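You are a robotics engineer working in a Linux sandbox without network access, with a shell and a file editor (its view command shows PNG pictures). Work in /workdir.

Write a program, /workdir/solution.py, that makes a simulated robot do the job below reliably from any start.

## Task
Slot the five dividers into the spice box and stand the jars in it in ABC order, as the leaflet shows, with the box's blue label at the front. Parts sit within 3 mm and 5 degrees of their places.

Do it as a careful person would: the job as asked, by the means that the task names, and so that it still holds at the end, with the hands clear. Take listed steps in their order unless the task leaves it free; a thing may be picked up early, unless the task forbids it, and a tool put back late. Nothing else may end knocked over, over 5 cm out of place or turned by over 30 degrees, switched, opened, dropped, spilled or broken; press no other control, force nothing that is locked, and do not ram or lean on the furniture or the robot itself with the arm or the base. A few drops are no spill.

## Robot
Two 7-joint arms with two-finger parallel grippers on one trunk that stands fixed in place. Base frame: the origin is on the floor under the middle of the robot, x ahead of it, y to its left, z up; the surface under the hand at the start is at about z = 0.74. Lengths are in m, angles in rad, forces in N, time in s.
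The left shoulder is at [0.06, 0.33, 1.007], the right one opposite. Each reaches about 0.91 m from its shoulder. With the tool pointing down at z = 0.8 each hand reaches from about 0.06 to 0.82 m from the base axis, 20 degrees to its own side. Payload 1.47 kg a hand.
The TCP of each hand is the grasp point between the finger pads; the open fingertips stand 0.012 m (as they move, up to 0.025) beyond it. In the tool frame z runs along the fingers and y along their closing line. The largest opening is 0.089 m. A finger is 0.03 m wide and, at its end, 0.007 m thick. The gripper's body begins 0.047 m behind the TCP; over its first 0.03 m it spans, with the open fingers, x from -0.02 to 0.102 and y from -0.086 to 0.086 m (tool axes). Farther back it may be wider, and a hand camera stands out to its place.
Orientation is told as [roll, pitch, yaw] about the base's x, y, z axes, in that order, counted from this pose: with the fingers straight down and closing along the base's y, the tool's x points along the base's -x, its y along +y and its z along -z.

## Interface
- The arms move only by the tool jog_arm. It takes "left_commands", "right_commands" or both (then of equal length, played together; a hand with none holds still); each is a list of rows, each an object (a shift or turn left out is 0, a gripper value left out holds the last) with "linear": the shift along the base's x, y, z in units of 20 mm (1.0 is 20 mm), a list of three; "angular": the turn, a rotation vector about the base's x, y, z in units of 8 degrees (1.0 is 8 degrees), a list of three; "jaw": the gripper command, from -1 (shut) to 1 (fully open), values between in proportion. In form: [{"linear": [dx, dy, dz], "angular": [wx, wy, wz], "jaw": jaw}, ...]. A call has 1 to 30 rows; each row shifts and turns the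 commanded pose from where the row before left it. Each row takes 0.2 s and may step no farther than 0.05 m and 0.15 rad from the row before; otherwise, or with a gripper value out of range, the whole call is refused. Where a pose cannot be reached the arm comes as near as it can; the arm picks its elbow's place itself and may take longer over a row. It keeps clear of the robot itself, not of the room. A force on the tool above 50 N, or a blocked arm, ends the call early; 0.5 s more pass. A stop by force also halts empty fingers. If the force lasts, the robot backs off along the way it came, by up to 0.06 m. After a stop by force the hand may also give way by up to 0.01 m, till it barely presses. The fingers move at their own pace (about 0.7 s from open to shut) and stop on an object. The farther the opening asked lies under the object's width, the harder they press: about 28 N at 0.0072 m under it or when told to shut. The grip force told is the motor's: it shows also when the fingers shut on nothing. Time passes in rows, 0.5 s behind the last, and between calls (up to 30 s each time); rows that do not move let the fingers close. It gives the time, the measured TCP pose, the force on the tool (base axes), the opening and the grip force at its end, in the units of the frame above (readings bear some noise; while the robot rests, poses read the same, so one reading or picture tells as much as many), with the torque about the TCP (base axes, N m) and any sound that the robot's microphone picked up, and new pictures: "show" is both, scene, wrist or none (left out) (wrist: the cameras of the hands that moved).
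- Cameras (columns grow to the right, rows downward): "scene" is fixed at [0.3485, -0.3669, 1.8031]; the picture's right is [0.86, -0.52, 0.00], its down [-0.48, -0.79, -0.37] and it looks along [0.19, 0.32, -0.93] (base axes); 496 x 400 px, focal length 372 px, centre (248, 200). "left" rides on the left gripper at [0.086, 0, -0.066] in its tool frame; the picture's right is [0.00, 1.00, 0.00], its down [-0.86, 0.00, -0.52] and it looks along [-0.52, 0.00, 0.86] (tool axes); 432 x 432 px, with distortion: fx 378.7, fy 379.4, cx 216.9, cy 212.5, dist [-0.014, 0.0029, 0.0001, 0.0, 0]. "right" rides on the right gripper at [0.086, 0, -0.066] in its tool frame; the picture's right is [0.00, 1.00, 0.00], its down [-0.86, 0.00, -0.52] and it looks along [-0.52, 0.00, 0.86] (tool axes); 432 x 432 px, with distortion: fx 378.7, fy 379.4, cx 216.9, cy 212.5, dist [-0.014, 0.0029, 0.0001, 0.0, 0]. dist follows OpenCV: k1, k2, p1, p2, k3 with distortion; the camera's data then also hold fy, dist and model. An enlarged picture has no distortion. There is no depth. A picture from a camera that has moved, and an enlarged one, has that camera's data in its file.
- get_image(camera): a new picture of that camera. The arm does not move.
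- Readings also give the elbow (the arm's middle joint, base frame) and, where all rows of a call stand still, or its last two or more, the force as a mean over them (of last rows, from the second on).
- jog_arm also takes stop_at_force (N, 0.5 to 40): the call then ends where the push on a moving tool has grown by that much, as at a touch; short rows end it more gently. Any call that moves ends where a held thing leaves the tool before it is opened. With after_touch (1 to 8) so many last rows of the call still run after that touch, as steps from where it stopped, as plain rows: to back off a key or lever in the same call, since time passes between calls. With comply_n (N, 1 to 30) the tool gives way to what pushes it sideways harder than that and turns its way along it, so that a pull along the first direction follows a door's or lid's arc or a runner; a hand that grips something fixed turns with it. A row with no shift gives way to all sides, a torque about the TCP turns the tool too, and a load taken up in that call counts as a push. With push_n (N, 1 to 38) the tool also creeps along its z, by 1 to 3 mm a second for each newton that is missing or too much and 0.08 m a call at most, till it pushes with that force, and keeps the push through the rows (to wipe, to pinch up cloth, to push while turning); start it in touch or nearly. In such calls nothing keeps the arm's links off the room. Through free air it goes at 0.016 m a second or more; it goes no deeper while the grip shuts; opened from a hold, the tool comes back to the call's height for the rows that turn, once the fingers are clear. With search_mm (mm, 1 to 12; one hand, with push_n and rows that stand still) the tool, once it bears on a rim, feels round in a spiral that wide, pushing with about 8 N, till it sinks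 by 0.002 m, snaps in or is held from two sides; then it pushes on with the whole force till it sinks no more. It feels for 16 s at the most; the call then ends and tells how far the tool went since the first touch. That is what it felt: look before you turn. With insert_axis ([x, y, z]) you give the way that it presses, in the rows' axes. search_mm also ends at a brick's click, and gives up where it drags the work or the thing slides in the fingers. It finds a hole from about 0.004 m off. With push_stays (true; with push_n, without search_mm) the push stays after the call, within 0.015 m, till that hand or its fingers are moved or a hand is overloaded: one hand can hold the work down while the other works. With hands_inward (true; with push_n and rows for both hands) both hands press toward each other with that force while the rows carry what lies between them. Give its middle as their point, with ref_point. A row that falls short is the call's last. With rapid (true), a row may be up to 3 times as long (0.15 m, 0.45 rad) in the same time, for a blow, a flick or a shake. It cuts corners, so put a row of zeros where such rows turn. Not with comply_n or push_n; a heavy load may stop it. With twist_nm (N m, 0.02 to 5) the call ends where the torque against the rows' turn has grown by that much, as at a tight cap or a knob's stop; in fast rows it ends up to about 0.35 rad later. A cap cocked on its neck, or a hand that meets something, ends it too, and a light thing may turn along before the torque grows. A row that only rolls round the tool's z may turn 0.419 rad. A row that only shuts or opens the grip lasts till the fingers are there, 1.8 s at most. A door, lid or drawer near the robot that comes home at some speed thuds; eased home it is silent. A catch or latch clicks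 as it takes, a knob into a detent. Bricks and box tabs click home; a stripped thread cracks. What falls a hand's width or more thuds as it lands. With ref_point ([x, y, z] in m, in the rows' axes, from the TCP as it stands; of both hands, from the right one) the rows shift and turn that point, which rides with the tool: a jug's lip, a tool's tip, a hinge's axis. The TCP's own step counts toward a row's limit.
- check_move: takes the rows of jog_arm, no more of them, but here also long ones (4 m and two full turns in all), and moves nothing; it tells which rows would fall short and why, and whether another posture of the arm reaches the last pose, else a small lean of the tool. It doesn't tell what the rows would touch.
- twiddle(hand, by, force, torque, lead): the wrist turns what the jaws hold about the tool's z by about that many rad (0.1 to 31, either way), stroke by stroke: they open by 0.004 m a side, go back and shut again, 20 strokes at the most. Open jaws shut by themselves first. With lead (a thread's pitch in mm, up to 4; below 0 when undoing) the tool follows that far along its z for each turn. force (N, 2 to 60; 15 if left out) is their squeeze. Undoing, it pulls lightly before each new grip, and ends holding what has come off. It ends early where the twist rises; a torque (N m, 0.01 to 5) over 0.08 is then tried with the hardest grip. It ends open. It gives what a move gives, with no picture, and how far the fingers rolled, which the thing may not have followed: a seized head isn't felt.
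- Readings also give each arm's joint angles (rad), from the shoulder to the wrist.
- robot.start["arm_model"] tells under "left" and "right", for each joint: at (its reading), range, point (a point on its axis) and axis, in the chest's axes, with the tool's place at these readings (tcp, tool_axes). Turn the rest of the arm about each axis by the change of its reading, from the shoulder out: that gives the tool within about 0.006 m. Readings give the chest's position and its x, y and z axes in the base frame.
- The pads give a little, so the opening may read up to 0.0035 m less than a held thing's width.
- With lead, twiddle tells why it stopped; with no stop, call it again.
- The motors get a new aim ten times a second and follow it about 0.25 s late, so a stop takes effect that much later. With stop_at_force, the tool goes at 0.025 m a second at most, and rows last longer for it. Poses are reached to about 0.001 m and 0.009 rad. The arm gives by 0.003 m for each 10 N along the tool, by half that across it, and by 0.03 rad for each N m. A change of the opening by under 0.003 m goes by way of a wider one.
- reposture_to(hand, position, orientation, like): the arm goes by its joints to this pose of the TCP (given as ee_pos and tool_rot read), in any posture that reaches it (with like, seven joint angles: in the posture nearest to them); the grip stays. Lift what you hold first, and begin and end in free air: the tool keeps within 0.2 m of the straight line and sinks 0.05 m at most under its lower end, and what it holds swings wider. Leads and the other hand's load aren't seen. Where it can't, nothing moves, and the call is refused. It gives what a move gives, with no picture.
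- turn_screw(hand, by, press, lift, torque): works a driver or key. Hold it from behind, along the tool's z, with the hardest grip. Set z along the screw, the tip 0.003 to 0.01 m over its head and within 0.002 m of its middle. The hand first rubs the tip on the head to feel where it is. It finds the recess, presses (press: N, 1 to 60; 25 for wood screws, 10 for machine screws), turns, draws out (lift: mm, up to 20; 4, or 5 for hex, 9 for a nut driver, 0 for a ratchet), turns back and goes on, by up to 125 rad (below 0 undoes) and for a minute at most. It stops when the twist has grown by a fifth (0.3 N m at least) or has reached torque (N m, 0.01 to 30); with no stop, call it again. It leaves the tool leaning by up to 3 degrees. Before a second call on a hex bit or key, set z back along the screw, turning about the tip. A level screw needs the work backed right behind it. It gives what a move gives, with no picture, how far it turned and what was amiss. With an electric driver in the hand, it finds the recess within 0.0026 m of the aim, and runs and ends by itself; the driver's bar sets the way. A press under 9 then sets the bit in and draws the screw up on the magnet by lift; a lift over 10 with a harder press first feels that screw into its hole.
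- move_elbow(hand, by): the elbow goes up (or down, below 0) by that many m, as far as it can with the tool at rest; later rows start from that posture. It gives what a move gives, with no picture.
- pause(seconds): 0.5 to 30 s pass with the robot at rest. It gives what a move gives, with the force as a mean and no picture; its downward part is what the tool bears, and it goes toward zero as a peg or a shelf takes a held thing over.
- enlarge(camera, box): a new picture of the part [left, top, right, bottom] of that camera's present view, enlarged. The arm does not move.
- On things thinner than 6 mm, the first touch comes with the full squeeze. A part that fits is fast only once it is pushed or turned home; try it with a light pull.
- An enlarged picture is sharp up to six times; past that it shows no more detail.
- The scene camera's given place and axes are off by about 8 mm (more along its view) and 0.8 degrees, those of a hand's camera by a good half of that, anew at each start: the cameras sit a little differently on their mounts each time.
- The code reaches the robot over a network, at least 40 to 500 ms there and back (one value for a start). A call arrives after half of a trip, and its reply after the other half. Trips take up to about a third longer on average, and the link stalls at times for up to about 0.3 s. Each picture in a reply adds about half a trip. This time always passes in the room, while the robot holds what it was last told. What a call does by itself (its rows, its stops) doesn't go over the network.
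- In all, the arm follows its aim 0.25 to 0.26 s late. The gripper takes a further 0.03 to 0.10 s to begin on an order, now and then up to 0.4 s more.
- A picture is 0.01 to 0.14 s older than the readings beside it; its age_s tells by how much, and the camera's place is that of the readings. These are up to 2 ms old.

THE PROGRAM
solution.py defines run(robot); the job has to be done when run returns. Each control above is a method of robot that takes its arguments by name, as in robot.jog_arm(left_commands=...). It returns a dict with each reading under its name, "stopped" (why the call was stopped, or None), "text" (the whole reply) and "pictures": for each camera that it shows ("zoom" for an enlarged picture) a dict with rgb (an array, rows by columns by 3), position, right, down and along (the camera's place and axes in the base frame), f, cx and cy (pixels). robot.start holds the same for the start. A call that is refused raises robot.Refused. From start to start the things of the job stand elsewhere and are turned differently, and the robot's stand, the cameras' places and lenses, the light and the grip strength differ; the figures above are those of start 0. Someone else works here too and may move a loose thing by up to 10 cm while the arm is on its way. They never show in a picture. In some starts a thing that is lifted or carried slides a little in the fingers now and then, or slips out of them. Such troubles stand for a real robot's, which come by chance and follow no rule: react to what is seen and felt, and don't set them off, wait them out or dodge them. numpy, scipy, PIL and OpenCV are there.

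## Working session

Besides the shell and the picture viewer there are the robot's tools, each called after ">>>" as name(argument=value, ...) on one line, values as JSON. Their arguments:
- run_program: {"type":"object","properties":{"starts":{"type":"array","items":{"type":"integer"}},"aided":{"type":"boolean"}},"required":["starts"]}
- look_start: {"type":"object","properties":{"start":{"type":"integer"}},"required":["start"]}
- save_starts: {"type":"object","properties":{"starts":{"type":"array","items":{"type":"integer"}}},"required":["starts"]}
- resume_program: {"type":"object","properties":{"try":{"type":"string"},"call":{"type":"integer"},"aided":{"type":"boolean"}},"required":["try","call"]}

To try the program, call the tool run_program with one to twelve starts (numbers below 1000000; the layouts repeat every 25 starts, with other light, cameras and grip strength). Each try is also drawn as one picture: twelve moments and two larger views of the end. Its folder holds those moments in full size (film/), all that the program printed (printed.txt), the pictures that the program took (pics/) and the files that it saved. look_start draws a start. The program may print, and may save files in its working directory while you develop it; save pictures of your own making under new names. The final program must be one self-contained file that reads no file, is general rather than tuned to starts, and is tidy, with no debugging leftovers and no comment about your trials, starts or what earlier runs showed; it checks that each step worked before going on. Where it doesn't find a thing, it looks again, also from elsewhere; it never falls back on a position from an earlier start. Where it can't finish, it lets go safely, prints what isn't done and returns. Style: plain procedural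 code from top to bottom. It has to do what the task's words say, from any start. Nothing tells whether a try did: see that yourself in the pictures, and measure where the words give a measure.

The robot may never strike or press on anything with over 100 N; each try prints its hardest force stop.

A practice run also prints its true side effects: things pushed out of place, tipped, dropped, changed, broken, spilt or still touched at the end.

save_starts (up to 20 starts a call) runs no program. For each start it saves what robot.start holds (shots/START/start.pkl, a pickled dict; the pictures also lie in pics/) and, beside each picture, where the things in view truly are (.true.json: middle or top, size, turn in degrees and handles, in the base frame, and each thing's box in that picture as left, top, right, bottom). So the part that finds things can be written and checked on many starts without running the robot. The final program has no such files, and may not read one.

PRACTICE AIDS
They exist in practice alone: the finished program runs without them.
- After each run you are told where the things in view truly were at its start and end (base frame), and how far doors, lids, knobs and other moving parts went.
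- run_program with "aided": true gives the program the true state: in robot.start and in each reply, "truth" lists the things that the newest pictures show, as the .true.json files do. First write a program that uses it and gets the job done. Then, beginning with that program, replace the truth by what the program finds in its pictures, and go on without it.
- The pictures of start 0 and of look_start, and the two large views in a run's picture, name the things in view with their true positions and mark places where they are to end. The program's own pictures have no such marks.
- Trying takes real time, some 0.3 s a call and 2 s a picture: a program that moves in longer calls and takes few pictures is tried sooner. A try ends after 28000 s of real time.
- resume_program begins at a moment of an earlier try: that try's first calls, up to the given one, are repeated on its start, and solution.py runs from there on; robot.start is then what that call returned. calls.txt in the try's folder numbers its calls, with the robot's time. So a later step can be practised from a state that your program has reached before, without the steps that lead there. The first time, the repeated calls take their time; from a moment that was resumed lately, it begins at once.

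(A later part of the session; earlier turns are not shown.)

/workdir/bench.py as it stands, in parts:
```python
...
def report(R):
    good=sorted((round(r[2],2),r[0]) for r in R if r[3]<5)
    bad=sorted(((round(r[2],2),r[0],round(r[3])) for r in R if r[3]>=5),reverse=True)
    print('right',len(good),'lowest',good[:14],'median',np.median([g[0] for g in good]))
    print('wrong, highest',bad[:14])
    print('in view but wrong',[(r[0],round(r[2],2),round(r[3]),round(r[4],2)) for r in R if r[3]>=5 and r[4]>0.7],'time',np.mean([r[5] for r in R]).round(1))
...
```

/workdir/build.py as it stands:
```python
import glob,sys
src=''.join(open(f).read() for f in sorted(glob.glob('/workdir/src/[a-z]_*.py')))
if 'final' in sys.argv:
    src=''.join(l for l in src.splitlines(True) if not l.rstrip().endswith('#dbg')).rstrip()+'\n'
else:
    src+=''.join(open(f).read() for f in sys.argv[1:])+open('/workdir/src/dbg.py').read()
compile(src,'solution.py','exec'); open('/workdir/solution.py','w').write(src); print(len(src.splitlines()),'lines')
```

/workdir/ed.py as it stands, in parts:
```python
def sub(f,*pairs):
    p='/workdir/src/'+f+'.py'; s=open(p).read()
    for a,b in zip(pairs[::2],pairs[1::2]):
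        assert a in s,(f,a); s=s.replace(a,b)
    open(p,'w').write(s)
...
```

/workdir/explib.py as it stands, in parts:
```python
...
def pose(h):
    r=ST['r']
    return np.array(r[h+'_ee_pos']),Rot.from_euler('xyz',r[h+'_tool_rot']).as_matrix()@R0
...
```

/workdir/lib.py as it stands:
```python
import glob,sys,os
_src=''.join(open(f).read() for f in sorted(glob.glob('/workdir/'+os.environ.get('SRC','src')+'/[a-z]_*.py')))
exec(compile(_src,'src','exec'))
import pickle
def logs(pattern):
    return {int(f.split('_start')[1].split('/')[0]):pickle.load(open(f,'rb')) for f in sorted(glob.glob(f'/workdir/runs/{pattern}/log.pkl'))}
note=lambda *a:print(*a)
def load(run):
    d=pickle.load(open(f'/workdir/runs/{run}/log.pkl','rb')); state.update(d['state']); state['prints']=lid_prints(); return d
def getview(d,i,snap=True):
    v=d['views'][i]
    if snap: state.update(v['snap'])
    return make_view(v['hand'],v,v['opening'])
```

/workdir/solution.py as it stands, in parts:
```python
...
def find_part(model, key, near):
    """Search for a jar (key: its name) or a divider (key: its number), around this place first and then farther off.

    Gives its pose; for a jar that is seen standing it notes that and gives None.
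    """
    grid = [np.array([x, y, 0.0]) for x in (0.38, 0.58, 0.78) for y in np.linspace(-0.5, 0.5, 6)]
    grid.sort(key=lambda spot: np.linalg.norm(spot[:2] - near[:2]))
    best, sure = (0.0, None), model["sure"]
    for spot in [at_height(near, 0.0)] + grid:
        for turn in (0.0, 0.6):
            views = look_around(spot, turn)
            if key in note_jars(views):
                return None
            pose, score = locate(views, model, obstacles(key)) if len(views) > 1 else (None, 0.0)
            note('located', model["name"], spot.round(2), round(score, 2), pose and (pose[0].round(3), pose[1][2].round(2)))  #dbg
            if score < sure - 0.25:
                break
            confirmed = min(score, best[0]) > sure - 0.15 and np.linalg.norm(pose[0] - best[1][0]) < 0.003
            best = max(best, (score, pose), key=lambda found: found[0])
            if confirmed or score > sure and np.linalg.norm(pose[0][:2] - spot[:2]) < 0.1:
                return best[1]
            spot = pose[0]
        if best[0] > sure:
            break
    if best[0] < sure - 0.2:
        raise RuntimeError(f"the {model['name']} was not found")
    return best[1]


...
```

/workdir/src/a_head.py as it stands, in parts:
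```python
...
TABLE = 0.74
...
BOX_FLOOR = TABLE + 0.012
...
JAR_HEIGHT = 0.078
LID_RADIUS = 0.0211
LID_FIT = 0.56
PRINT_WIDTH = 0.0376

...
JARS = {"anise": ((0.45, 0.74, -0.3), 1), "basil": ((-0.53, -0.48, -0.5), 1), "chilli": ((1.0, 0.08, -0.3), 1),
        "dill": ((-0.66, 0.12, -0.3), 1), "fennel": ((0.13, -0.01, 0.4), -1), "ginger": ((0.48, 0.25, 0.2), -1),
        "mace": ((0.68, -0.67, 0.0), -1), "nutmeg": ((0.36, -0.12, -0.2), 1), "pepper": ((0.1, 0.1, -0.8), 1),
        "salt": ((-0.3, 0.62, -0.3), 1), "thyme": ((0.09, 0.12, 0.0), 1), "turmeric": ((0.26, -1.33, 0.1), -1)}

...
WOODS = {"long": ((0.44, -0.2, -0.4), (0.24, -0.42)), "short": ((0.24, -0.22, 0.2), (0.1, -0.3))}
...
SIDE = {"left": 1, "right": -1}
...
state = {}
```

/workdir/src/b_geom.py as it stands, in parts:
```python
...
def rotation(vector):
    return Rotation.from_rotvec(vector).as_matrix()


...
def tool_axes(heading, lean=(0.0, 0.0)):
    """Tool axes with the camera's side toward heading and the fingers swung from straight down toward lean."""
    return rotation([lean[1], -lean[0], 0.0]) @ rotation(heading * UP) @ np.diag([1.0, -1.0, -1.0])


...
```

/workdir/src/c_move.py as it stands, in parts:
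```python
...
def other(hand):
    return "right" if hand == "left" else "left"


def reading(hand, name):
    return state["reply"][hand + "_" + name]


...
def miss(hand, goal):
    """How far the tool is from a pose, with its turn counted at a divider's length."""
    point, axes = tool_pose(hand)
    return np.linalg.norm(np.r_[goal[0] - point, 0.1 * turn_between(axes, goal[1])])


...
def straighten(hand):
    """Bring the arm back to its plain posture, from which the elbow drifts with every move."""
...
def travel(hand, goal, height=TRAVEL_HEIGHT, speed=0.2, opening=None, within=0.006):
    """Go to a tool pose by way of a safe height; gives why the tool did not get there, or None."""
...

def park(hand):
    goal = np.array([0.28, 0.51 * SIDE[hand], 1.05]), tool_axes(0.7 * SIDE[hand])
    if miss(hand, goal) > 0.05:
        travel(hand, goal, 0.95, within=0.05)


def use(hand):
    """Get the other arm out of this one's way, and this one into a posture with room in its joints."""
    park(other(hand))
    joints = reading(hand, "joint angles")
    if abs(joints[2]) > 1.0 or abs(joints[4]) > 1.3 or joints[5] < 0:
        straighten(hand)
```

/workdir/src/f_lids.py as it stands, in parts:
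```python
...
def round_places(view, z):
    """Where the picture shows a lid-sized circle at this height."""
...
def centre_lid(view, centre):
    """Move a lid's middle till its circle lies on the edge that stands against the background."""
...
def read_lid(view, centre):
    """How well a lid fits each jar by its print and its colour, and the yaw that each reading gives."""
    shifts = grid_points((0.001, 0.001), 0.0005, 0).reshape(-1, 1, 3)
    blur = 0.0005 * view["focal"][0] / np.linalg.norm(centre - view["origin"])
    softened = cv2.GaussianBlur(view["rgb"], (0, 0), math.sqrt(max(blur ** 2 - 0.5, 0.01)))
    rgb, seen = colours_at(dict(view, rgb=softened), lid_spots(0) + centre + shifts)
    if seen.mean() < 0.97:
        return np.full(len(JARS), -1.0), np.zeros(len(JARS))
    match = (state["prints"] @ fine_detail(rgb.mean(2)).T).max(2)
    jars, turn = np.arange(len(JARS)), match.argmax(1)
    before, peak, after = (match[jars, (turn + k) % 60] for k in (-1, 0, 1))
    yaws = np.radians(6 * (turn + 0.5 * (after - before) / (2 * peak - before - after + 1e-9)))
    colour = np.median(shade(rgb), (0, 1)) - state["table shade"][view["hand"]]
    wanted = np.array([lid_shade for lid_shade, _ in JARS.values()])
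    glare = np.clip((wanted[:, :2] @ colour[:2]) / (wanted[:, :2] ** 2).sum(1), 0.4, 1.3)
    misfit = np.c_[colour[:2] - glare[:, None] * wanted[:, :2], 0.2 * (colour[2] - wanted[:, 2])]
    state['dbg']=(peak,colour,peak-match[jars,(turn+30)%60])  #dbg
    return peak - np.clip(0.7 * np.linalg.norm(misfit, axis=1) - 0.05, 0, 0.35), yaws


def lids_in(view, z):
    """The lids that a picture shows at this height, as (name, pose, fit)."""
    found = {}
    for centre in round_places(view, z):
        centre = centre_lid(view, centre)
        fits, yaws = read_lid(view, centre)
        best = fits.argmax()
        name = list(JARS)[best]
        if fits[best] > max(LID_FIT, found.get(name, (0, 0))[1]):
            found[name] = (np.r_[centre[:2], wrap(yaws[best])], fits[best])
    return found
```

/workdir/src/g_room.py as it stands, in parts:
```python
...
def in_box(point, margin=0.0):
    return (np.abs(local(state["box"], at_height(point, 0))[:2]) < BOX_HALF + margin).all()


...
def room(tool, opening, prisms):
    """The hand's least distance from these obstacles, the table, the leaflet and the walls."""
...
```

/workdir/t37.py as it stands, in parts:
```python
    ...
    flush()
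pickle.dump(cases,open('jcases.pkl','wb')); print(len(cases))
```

```bash
cd /workdir; PYTHONPATH=/workdir python - <<'E'
from ed import *
sub('src/a_head.py','LID_FIT = 0.56\n','PRINT_FIT = 0.7\nLID_FIT = 0.56\n')
sub('src/f_lids.py','''    return peak - np.clip(0.7 * np.linalg.norm(misfit, axis=1) - 0.05, 0, 0.35), yaws''','''    return peak * (peak > PRINT_FIT) - np.clip(0.7 * np.linalg.norm(misfit, axis=1) - 0.05, 0, 0.35), yaws''')
sub('src/c_move.py','''def park(hand):
    goal = np.array([0.28, 0.51 * SIDE[hand], 1.05]), tool_axes(0.7 * SIDE[hand])
    if miss(hand, goal) > 0.05:
        travel(hand, goal, 0.95, within=0.05)


def use(hand):
    """Get the other arm out of this one's way, and this one into a posture with room in its joints."""
    park(other(hand))
    joints = reading(hand, "joint angles")
    if abs(joints[2]) > 1.0 or abs(joints[4]) > 1.3 or joints[5] < 0:
        straighten(hand)
''','''def is_twisted(hand):
    joints = reading(hand, "joint angles")
    return abs(joints[2]) > 1.0 or abs(joints[4]) > 1.3 or joints[5] < 0


def parking_pose(hand):
    return np.array([0.28, 0.51 * SIDE[hand], 1.05]), tool_axes(0.7 * SIDE[hand])


def is_parked(hand):
    return miss(hand, parking_pose(hand)) < 0.05


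def park(hand):
    """Bring a hand to its side; a twisted arm, whose elbow would swing wide, is straightened if there is room."""
    if not is_parked(hand):
        if is_twisted(hand) and is_parked(other(hand)):
            straighten(hand)
        travel(hand, parking_pose(hand), 0.95, within=0.05)


def use(hand):
    """Get the other arm out of this one's way, and this one into a posture with room in its joints."""
    park(other(hand))
    if is_twisted(hand):
        straighten(hand)
''')
E
cat ed.py; ls runs/023_start309; grep -h "\] box " runs/02[2-4]*/notes.txt | awk '{gsub(/[\[\]]/,""); if (($6>6||$6<-6||$7>6||$7<-6)) print}' | head; grep -H "\] take " runs/02[2-4]*/notes.txt | grep False | cut -c1-170 | head -20; grep -H "\] divider " runs/02[2-4]*/notes.txt | awk -F'[][]' '{split($6,a," "); if (a[1]>4||a[1]<-4||a[2]>4||a[2]<-4) print}' | head
```

```text
def sub(f,*pairs):
    p='/workdir/src/'+f+'.py'; s=open(p).read()
    for a,b in zip(pairs[::2],pairs[1::2]):
        assert a in s,(f,a); s=s.replace(a,b)
    open(p,'w').write(s)
def swap(f,start,end,new):
    p='/workdir/src/'+f+'.py'; s=open(p).read()
    i=s.index(start); j=len(s) if end is None else s.index(end,i+1)
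    open(p,'w').write(s[:i]+new+s[j:])
calls.txt
film
film.png
log.pkl
notes.txt
pics
printed.txt
solution.py
160 c67 v22 box right -58.  -13.4   1.7
120 c48 v19 box right  55.5  49.7 -22.2
109 c48 v19 box right 52.6 -1.3 28.6
runs/022_start200/notes.txt:[827 c394 v93] take thyme left [0.582 0.005 1.968] 68.0 0.0 {} False
runs/022_start210/notes.txt:[879 c417 v94] take nutmeg left [ 0.443 -0.077  1.554] 29.0 0.0 {} False
runs/022_start211/notes.txt:[721 c331 v84] take nutmeg left [ 0.493  0.093 -1.566] -30.0 0.0 {} False
runs/023_start319/notes.txt:[102 c38 v16] take ginger right [ 0.438 -0.042 -1.145] 39.0 0.0 {} False
runs/023_start313/notes.txt:[152 c62 v21] divider 1 [ 0.5794 -0.2362 -2.1151] [4.6 6.3 2.8]Traceback (most recent call last):
  File "<stdin>", line 2, in <module>
  File "/workdir/ed.py", line 2, in sub
    p='/workdir/src/'+f+'.py'; s=open(p).read()
                                 ~~~~^^^
FileNotFoundError: [Errno 2] No such file or directory: '/workdir/src/src/a_head.py.py'
```

```bash
cd /workdir; PYTHONPATH=/workdir python - <<'E'
from ed import *
sub('a_head','LID_FIT = 0.56\n','PRINT_FIT = 0.7\nLID_FIT = 0.56\n')
sub('f_lids','''    return peak - np.clip(0.7 * np.linalg.norm(misfit, axis=1) - 0.05, 0, 0.35), yaws''','''    return peak * (peak > PRINT_FIT) - np.clip(0.7 * np.linalg.norm(misfit, axis=1) - 0.05, 0, 0.35), yaws''')
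sub('c_move','''def park(hand):
    goal = np.array([0.28, 0.51 * SIDE[hand], 1.05]), tool_axes(0.7 * SIDE[hand])
    if miss(hand, goal) > 0.05:
        travel(hand, goal, 0.95, within=0.05)


def use(hand):
    """Get the other arm out of this one's way, and this one into a posture with room in its joints."""
    park(other(hand))
    joints = reading(hand, "joint angles")
    if abs(joints[2]) > 1.0 or abs(joints[4]) > 1.3 or joints[5] < 0:
        straighten(hand)
''','''def is_twisted(hand):
    joints = reading(hand, "joint angles")
    return abs(joints[2]) > 1.0 or abs(joints[4]) > 1.3 or joints[5] < 0


def parking_pose(hand):
    return np.array([0.28, 0.51 * SIDE[hand], 1.05]), tool_axes(0.7 * SIDE[hand])


def is_parked(hand):
    return miss(hand, parking_pose(hand)) < 0.05


def park(hand):
    """Bring a hand to its side; a twisted arm, whose elbow would swing wide, is straightened if there is room."""
    if not is_parked(hand):
        if is_twisted(hand) and is_parked(other(hand)):
            straighten(hand)
        travel(hand, parking_pose(hand), 0.95, within=0.05)


def use(hand):
    """Get the other arm out of this one's way, and this one into a posture with room in its joints."""
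    park(other(hand))
    if is_twisted(hand):
        straighten(hand)
''')
E
python build.py final; awk 'length>120{print FILENAME": "FNR": "length}' solution.py; grep -n "dbg\|note(\|keep(" solution.py; python -m pyflakes solution.py 2>&1 | head; python - <<'E'
import re,ast
s=open('/workdir/solution.py').read(); t=ast.parse(s)
names=[n.name for n in t.body if isinstance(n,ast.FunctionDef)]+[x.id for n in t.body if isinstance(n,ast.Assign) for x in n.targets]
print([n for n in names if len(re.findall(r'\b'+n+r'\b',s))<2])
for f in t.body:
    if isinstance(f,ast.FunctionDef):
        used={n.id for n in ast.walk(f) if isinstance(n,ast.Name) and isinstance(n.ctx,ast.Load)}
        st={n.id for n in ast.walk(f) if isinstance(n,ast.Name) and isinstance(n.ctx,ast.Store)}|{a.arg for a in f.args.args}
        if st-used-{'_'}: print(f.name,st-used-{'_'})
E
```

```text
1840 lines
solution.py: 829: 123
solution.py: 937: 121
python3.13: No module named pyflakes
['run']
```

```bash
cd /workdir; sed -n '829p;937p' solution.py; python - <<'E'
import glob,re
R=[]
for f in glob.glob('/workdir/runs/0[123]*/notes.txt'):
    for l in open(f):
        m=re.search(r'\] take (\w+) (\w+) .*\] (\S+) (\S+) (\{.*\})',l)
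        if m:
            d=eval(m[5])
            if m[1] in d: R.append((d[m[1]],m[1],m[4],f[14:26]))
R.sort(); print(len(R)); print(R[:25])
E
```

```text
            "paints": [(np.array(spots), *WOODS[kind], 0.09)], "grips": grips, "turns": [np.eye(3), rotation(math.pi * z)]}
    turns, pivots = rotation(steps[:, 3:] / model["half"][[2, 0, 0]]), model["half"] * random.integers(-1, 2, (count, 3))Traceback (most recent call last):
  File "<stdin>", line 7, in <module>
  File "<string>", line 1, in <module>
NameError: name 'np' is not defined
```

```bash
cd /workdir; PYTHONPATH=/workdir python - <<'E'
from ed import *
sub('g_spot','''            "paints": [(np.array(spots), *WOODS[kind], 0.09)], "grips": grips, "turns": [np.eye(3), rotation(math.pi * z)]}''','''            "paints": [(np.array(spots), *WOODS[kind], 0.09)], "grips": grips,
            "turns": [np.eye(3), rotation(math.pi * z)]}''',
'''    turns, pivots = rotation(steps[:, 3:] / model["half"][[2, 0, 0]]), model["half"] * random.integers(-1, 2, (count, 3))
''','''    turns = rotation(steps[:, 3:] / model["half"][[2, 0, 0]])
    pivots = model["half"] * random.integers(-1, 2, (count, 3))
''')
import glob,re,numpy as np
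R=[]
for f in glob.glob('/workdir/runs/0[123]*/notes.txt'):
    for l in open(f):
        m=re.search(r'\] take (\w+) (\w+) .*\] (\S+) (\S+) (\{.*\})',l)
        if m:
            d=eval(m[5])
            if m[1] in d: R.append((float(d[m[1]]),m[1],m[4],f[14:26]))
R.sort(); print(len(R)); print(R[:25])
E
```

```text
1046
[(0.6, 'turmeric', '30.0', '016_start1/n'), (0.64, 'mace', '0.0', '016_start0/n'), (0.65, 'fennel', '30.0', '016_start2/n'), (0.67, 'ginger', '0.0', '015_start1/n'), (0.7, 'mace', '0.0', '034_start425'), (0.7, 'thyme', '0.0', '023_start323'), (0.7, 'turmeric', '15.0', '023_start320'), (0.7, 'turmeric', '30.0', '034_start442'), (0.71, 'fennel', '15.0', '016_start1/n'), (0.72, 'mace', '0.0', '022_start210'), (0.72, 'mace', '0.0', '029_start417'), (0.72, 'salt', '0.0', '016_start1/n'), (0.72, 'turmeric', '0.0', '028_start407'), (0.72, 'turmeric', '30.0', '017_start117'), (0.72, 'turmeric', '30.0', '029_start417'), (0.73, 'basil', '15.0', '016_start1/n'), (0.73, 'ginger', '0.0', '016_start1/n'), (0.73, 'mace', '0.0', '017_start102'), (0.74, 'fennel', '0.0', '016_start2/n'), (0.74, 'mace', '0.0', '017_start103'), (0.74, 'mace', '0.0', '017_start104'), (0.74, 'mace', '0.0', '022_start210'), (0.74, 'mace', '0.0', '022_start210'), (0.74, 'mace', '0.0', '027_start402'), (0.74, 'mace', '0.0', '029_start412')]
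```

```bash
cd /workdir; cat > t46.py <<'E'
from lib import *
import lib
from multiprocessing import Pool
cv2.setNumThreads(1)
def one(f):
    try: d=load(f[5:])
    except Exception as e: return []
    out=[]
    for i,w in enumerate(d['views']):
        tag=w['tag']
        if not (tag.startswith('take_jar') or tag.startswith('set_jar') or i==len(d['views'])-1): continue
        v=getview(d,i); state['mount']=d['state']['mount']; state['table shade']=d['state']['table shade']
        for fl in (TABLE,BOX_FLOOR):
          for c in round_places(v,fl+JAR_HEIGHT):
            if in_box(c)!=(fl==BOX_FLOOR): continue
            c=centre_lid(v,c); fits,yaws=read_lid(v,c)
            if fits.max()<=-1: continue
            pk,col,_=state['dbg']; b=pk.argmax()
            if pk[b]>0.66: out.append((f[5:],i,tag[:4],list(JARS)[b],float(pk[b]),float(fits[b]),col))
    return out
if __name__=='__main__':
    fs=[f for f in sorted(glob.glob('runs/02[2-4]_start*')+glob.glob('runs/034_start*')+glob.glob('runs/029_start*')) if os.path.exists(f+'/log.pkl')]
    R=sum(Pool(2).map(one,fs,1),[]); pickle.dump(R,open('lidcol.pkl','wb'))
    for n in JARS:
        r=[x for x in R if x[3]==n]; c=np.array([x[6] for x in r]); pk=np.array([x[4] for x in r]); ft=np.array([x[5] for x in r])
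        print(n,len(r),JARS[n][0],np.percentile(c,[5,50,95],axis=0).round(2).tolist(),'peak',np.percentile(pk,[0,2,10,50]).round(2),'pen',np.percentile((pk-ft)[pk>0.7],[50,90,100]).round(2))
E
timeout 570 python t46.py
```

```text
anise 146 (0.45, 0.74, -0.3) [[0.27, 0.47, -0.78], [0.34, 0.58, -0.31], [0.45, 0.74, -0.09]] peak [0.67 0.86 0.88 0.91] pen [0.   0.01 0.03]
basil 184 (-0.53, -0.48, -0.5) [[-0.5, -0.48, -1.05], [-0.33, -0.32, -0.67], [-0.17, -0.2, -0.26]] peak [0.67 0.68 0.89 0.93] pen [0.   0.01 0.03]
chilli 130 (1.0, 0.08, -0.3) [[0.75, 0.02, -0.81], [0.97, 0.05, -0.5], [1.25, 0.09, -0.12]] peak [0.86 0.88 0.9  0.93] pen [0.   0.03 0.06]
dill 114 (-0.66, 0.12, -0.3) [[-0.8, 0.1, -0.79], [-0.48, 0.11, -0.44], [-0.29, 0.12, -0.05]] peak [0.88 0.89 0.91 0.94] pen [0.   0.01 0.03]
fennel 163 (0.13, -0.01, 0.4) [[0.13, -0.05, -0.15], [0.14, -0.03, 0.16], [0.15, 0.0, 0.44]] peak [0.8  0.82 0.85 0.9 ] pen [0.   0.02 0.06]
ginger 180 (0.48, 0.25, 0.2) [[0.45, 0.22, -0.31], [0.52, 0.23, 0.02], [0.58, 0.26, 0.28]] peak [0.79 0.81 0.83 0.88] pen [0.   0.02 0.05]
mace 141 (0.68, -0.67, 0.0) [[0.55, -0.78, -0.59], [0.65, -0.45, -0.21], [0.74, -0.25, 0.11]] peak [0.76 0.8  0.83 0.87] pen [0.07 0.1  0.11]
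nutmeg 115 (0.36, -0.12, -0.2) [[0.27, -0.21, -0.98], [0.35, -0.11, -0.51], [0.41, -0.0, -0.09]] peak [0.7  0.89 0.9  0.93] pen [0.01 0.05 0.07]
pepper 164 (0.1, 0.1, -0.8) [[0.1, -0.31, -1.27], [0.1, 0.1, -0.73], [0.27, 0.12, -0.39]] peak [0.67 0.69 0.86 0.91] pen [0.   0.02 0.35]
salt 91 (-0.3, 0.62, -0.3) [[-0.36, 0.43, -0.54], [-0.11, 0.49, -0.25], [-0.06, 0.65, 0.07]] peak [0.77 0.84 0.86 0.9 ] pen [0.04 0.05 0.08]
thyme 119 (0.09, 0.12, 0.0) [[0.09, 0.11, -0.31], [0.09, 0.12, 0.0], [0.1, 0.13, 0.24]] peak [0.7  0.82 0.87 0.91] pen [0.   0.   0.01]
turmeric 113 (0.26, -1.33, 0.1) [[0.24, -1.21, -0.45], [0.26, -0.95, 0.03], [0.29, -0.57, 0.28]] peak [0.66 0.72 0.79 0.87] pen [0.03 0.04 0.06]
```

```bash
cd /workdir; python - <<'E'
import pickle,numpy as np
R=pickle.load(open('lidcol.pkl','rb'))
for n,cands in (('mace',[(0.68,-0.67,0),(0.67,-0.55,-0.1),(0.66,-0.5,-0.1),(0.66,-0.45,-0.2)]),('salt',[(-0.3,0.62,-0.3),(-0.2,0.58,-0.3)])):
    c=np.array([x[6] for x in R if x[3]==n])
    for w in map(np.array,cands):
        g=np.clip(c[:,:2]@w[:2]/(w[:2]**2).sum(),0.4,1.3); m=np.c_[c[:,:2]-g[:,None]*w[:2],0.2*(c[:,2]-w[2])]
        print(n,w,np.percentile(np.clip(0.7*np.linalg.norm(m,axis=1)-0.05,0,0.35),[50,90,100]).round(3))
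E
cat bench.py | head -40
```

```text
mace [ 0.68 -0.67  0.  ] [0.066 0.103 0.114]
mace [ 0.67 -0.55 -0.1 ] [0.034 0.065 0.085]
mace [ 0.66 -0.5  -0.1 ] [0.029 0.06  0.116]
mace [ 0.66 -0.45 -0.2 ] [0.02  0.091 0.153]
salt [-0.3   0.62 -0.3 ] [0.035 0.05  0.08 ]
salt [-0.2   0.58 -0.3 ] [0.006 0.03  0.081]
from lib import *
import time
from multiprocessing import Pool
cv2.setNumThreads(1)
np.set_printoptions(suppress=True,linewidth=200,precision=3)
import os
CASES=pickle.load(open(os.environ.get('CASES','cases.pkl'),'rb'))
def setup(c):
    vs=[]
    for v in c['views']:
        state.update(v['snap']); vs.append(make_view(v['hand'],v,v['opening']))
    return vs,(jar_model(c['key']) if c['kind']=='jar' else divider_model(c['kind'])),obstacles(c['key'])
def inview(c,vs):
    t=c['truth']; P=np.array(t['centre'])+np.linspace(-1,1,9)[:,None]*t['size'][0]/2*toward(np.radians(t['yaw']))
    return np.mean([colours_at(v,P)[1].mean() for v in vs])
def one(i):
    c=CASES[i]; vs,m,pr=setup(c); t=time.time(); pose,s=locate(vs,m,pr)
    return i,pose,float(s),1000*np.linalg.norm(pose[0]-c['truth']['centre']),inview(c,vs),time.time()-t
def report(R):
    good=sorted((round(r[2],2),r[0]) for r in R if r[3]<5)
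    bad=sorted(((round(r[2],2),r[0],round(r[3])) for r in R if r[3]>=5),reverse=True)
    print('right',len(good),'lowest',good[:14],'median',np.median([g[0] for g in good]))
    print('wrong, highest',bad[:14])
    print('in view but wrong',[(r[0],round(r[2],2),round(r[3]),round(r[4],2)) for r in R if r[3]>=5 and r[4]>0.7],'time',np.mean([r[5] for r in R]).round(1))
if __name__=='__main__':
    R=Pool(2).map(one,range(len(CASES)),1); pickle.dump(R,open(sys.argv[1],'wb')); report(R)
```

```bash
cd /workdir; PYTHONPATH=/workdir python - <<'E'
from ed import *
sub('a_head','PRINT_FIT = 0.7\nLID_FIT = 0.56\n','LID_FIT = 0.68\nEXPECTED_LID_FIT = 0.56\n','"mace": ((0.68, -0.67, 0.0), -1)','"mace": ((0.67, -0.55, -0.1), -1)','"salt": ((-0.3, 0.62, -0.3), 1)','"salt": ((-0.25, 0.6, -0.3), 1)')
sub('f_lids','return peak * (peak > PRINT_FIT) - np.clip','return peak - np.clip',
'''    """The lids that a picture shows at this height, as (name, pose, fit)."""''','''    """The lids that a picture shows at this height, as (pose, fit) by name; where one is expected, less will do."""''',
'''        if fits[best] > max(LID_FIT, found.get(name, (0, 0))[1]):
''','''        expected = name in state["jars"] and np.linalg.norm(state["jars"][name][:2] - centre[:2]) < 0.008
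        if fits[best] > max(EXPECTED_LID_FIT if expected else LID_FIT, found.get(name, (0, 0))[1]):
''')
E
awk 'length>120{print FILENAME": "FNR": "length}' src/[a-z]_*.py | head; grep -n '"mace"' src/a_head.py; CASES=jcases.pkl timeout 550 python bench.py j2.pkl; python - <<'E'
import pickle,sys
sys.argv=['x']; import os; os.environ['CASES']='jcases.pkl'
from bench import *
report(pickle.load(open('j1.pkl','rb')))
E
```

```text
src/c_move.py: 87: 150
src/h_pick.py: 101: 163
src/h_pick.py: 148: 130
src/i_jars.py: 92: 144
src/i_jars.py: 119: 293
src/i_jars.py: 151: 133
src/i_jars.py: 166: 182
src/i_jars.py: 241: 122
src/k_div.py: 57: 160
src/k_div.py: 95: 211
58:        "mace": ((0.67, -0.55, -0.1), -1), "nutmeg": ((0.36, -0.12, -0.2), 1), "pepper": ((0.1, 0.1, -0.8), 1),
64:          "mace": (0.6, -0.75, -0.45), "nutmeg": (0.48, -0.38, -0.9), "pepper": (0.17, -0.03, -1.15),
right 90 lowest [(0.4, 56), (0.54, 90), (0.58, 91), (0.59, 4), (0.59, 25), (0.6, 3), (0.63, 5), (0.65, 75), (0.66, 14), (0.67, 54), (0.67, 63), (0.67, 89), (0.68, 19), (0.69, 44)] median 0.79
wrong, highest [(0.45, 32, 79), (0.45, 27, 81), (0.44, 26, 81), (0.43, 29, 82), (0.42, 34, 76), (0.4, 31, 76), (0.37, 33, 83), (0.37, 28, 79), (0.28, 30, 39), (0.26, 35, 57)]
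in view but wrong [(26, 0.44, 81, np.float64(1.0)), (27, 0.45, 81, np.float64(1.0)), (28, 0.37, 79, np.float64(1.0)), (29, 0.43, 82, np.float64(1.0)), (30, 0.28, 39, np.float64(0.96)), (31, 0.4, 76, np.float64(1.0)), (32, 0.45, 79, np.float64(1.0)), (33, 0.37, 83, np.float64(1.0)), (34, 0.42, 76, np.float64(1.0)), (35, 0.26, 57, np.float64(1.0))] time 8.3
right 90 lowest [(0.4, 56), (0.54, 90), (0.58, 91), (0.59, 4), (0.59, 25), (0.6, 3), (0.63, 5), (0.65, 75), (0.66, 14), (0.67, 54), (0.67, 63), (0.67, 89), (0.68, 19), (0.69, 44)] median 0.8
wrong, highest [(0.49, 27, 79), (0.47, 32, 79), (0.45, 26, 79), (0.43, 34, 80), (0.41, 33, 79), (0.41, 31, 81), (0.39, 28, 80), (0.37, 29, 75), (0.26, 30, 28), (0.25, 35, 57)]
in view but wrong [(26, 0.45, 79, np.float64(1.0)), (27, 0.49, 79, np.float64(1.0)), (28, 0.39, 80, np.float64(1.0)), (29, 0.37, 75, np.float64(1.0)), (30, 0.26, 28, np.float64(0.96)), (31, 0.41, 81, np.float64(1.0)), (32, 0.47, 79, np.float64(1.0)), (33, 0.41, 79, np.float64(1.0)), (34, 0.43, 80, np.float64(1.0)), (35, 0.25, 57, np.float64(1.0))] time 8.2
```

```bash
cd /workdir; PYTHONPATH=/workdir python - <<'E'
from ed import *
sub('h_pick','''            confirmed = min(score, best[0]) > sure - 0.15 and np.linalg.norm(pose[0] - best[1][0]) < 0.003
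            best = max(best, (score, pose), key=lambda found: found[0])
            if confirmed or score > sure and np.linalg.norm(pose[0][:2] - spot[:2]) < 0.1:
''','''            confirmed = min(score, best[0]) > sure - 0.15 and np.linalg.norm(pose[0] - best[1][0]) < 0.003
            tried = any(np.linalg.norm(point - pose[0]) < model["half"][0] + 0.01 for point, _ in state["failed"])
            best = max(best, (score, pose), key=lambda found: found[0])
            if confirmed and not tried or score > sure and np.linalg.norm(pose[0][:2] - spot[:2]) < 0.1:
''')
E
python build.py final; awk 'length>120{print FILENAME": "FNR": "length}' solution.py; python build.py; cp -r src src_bak_035
```

```text
1844 lines
1918 lines
```

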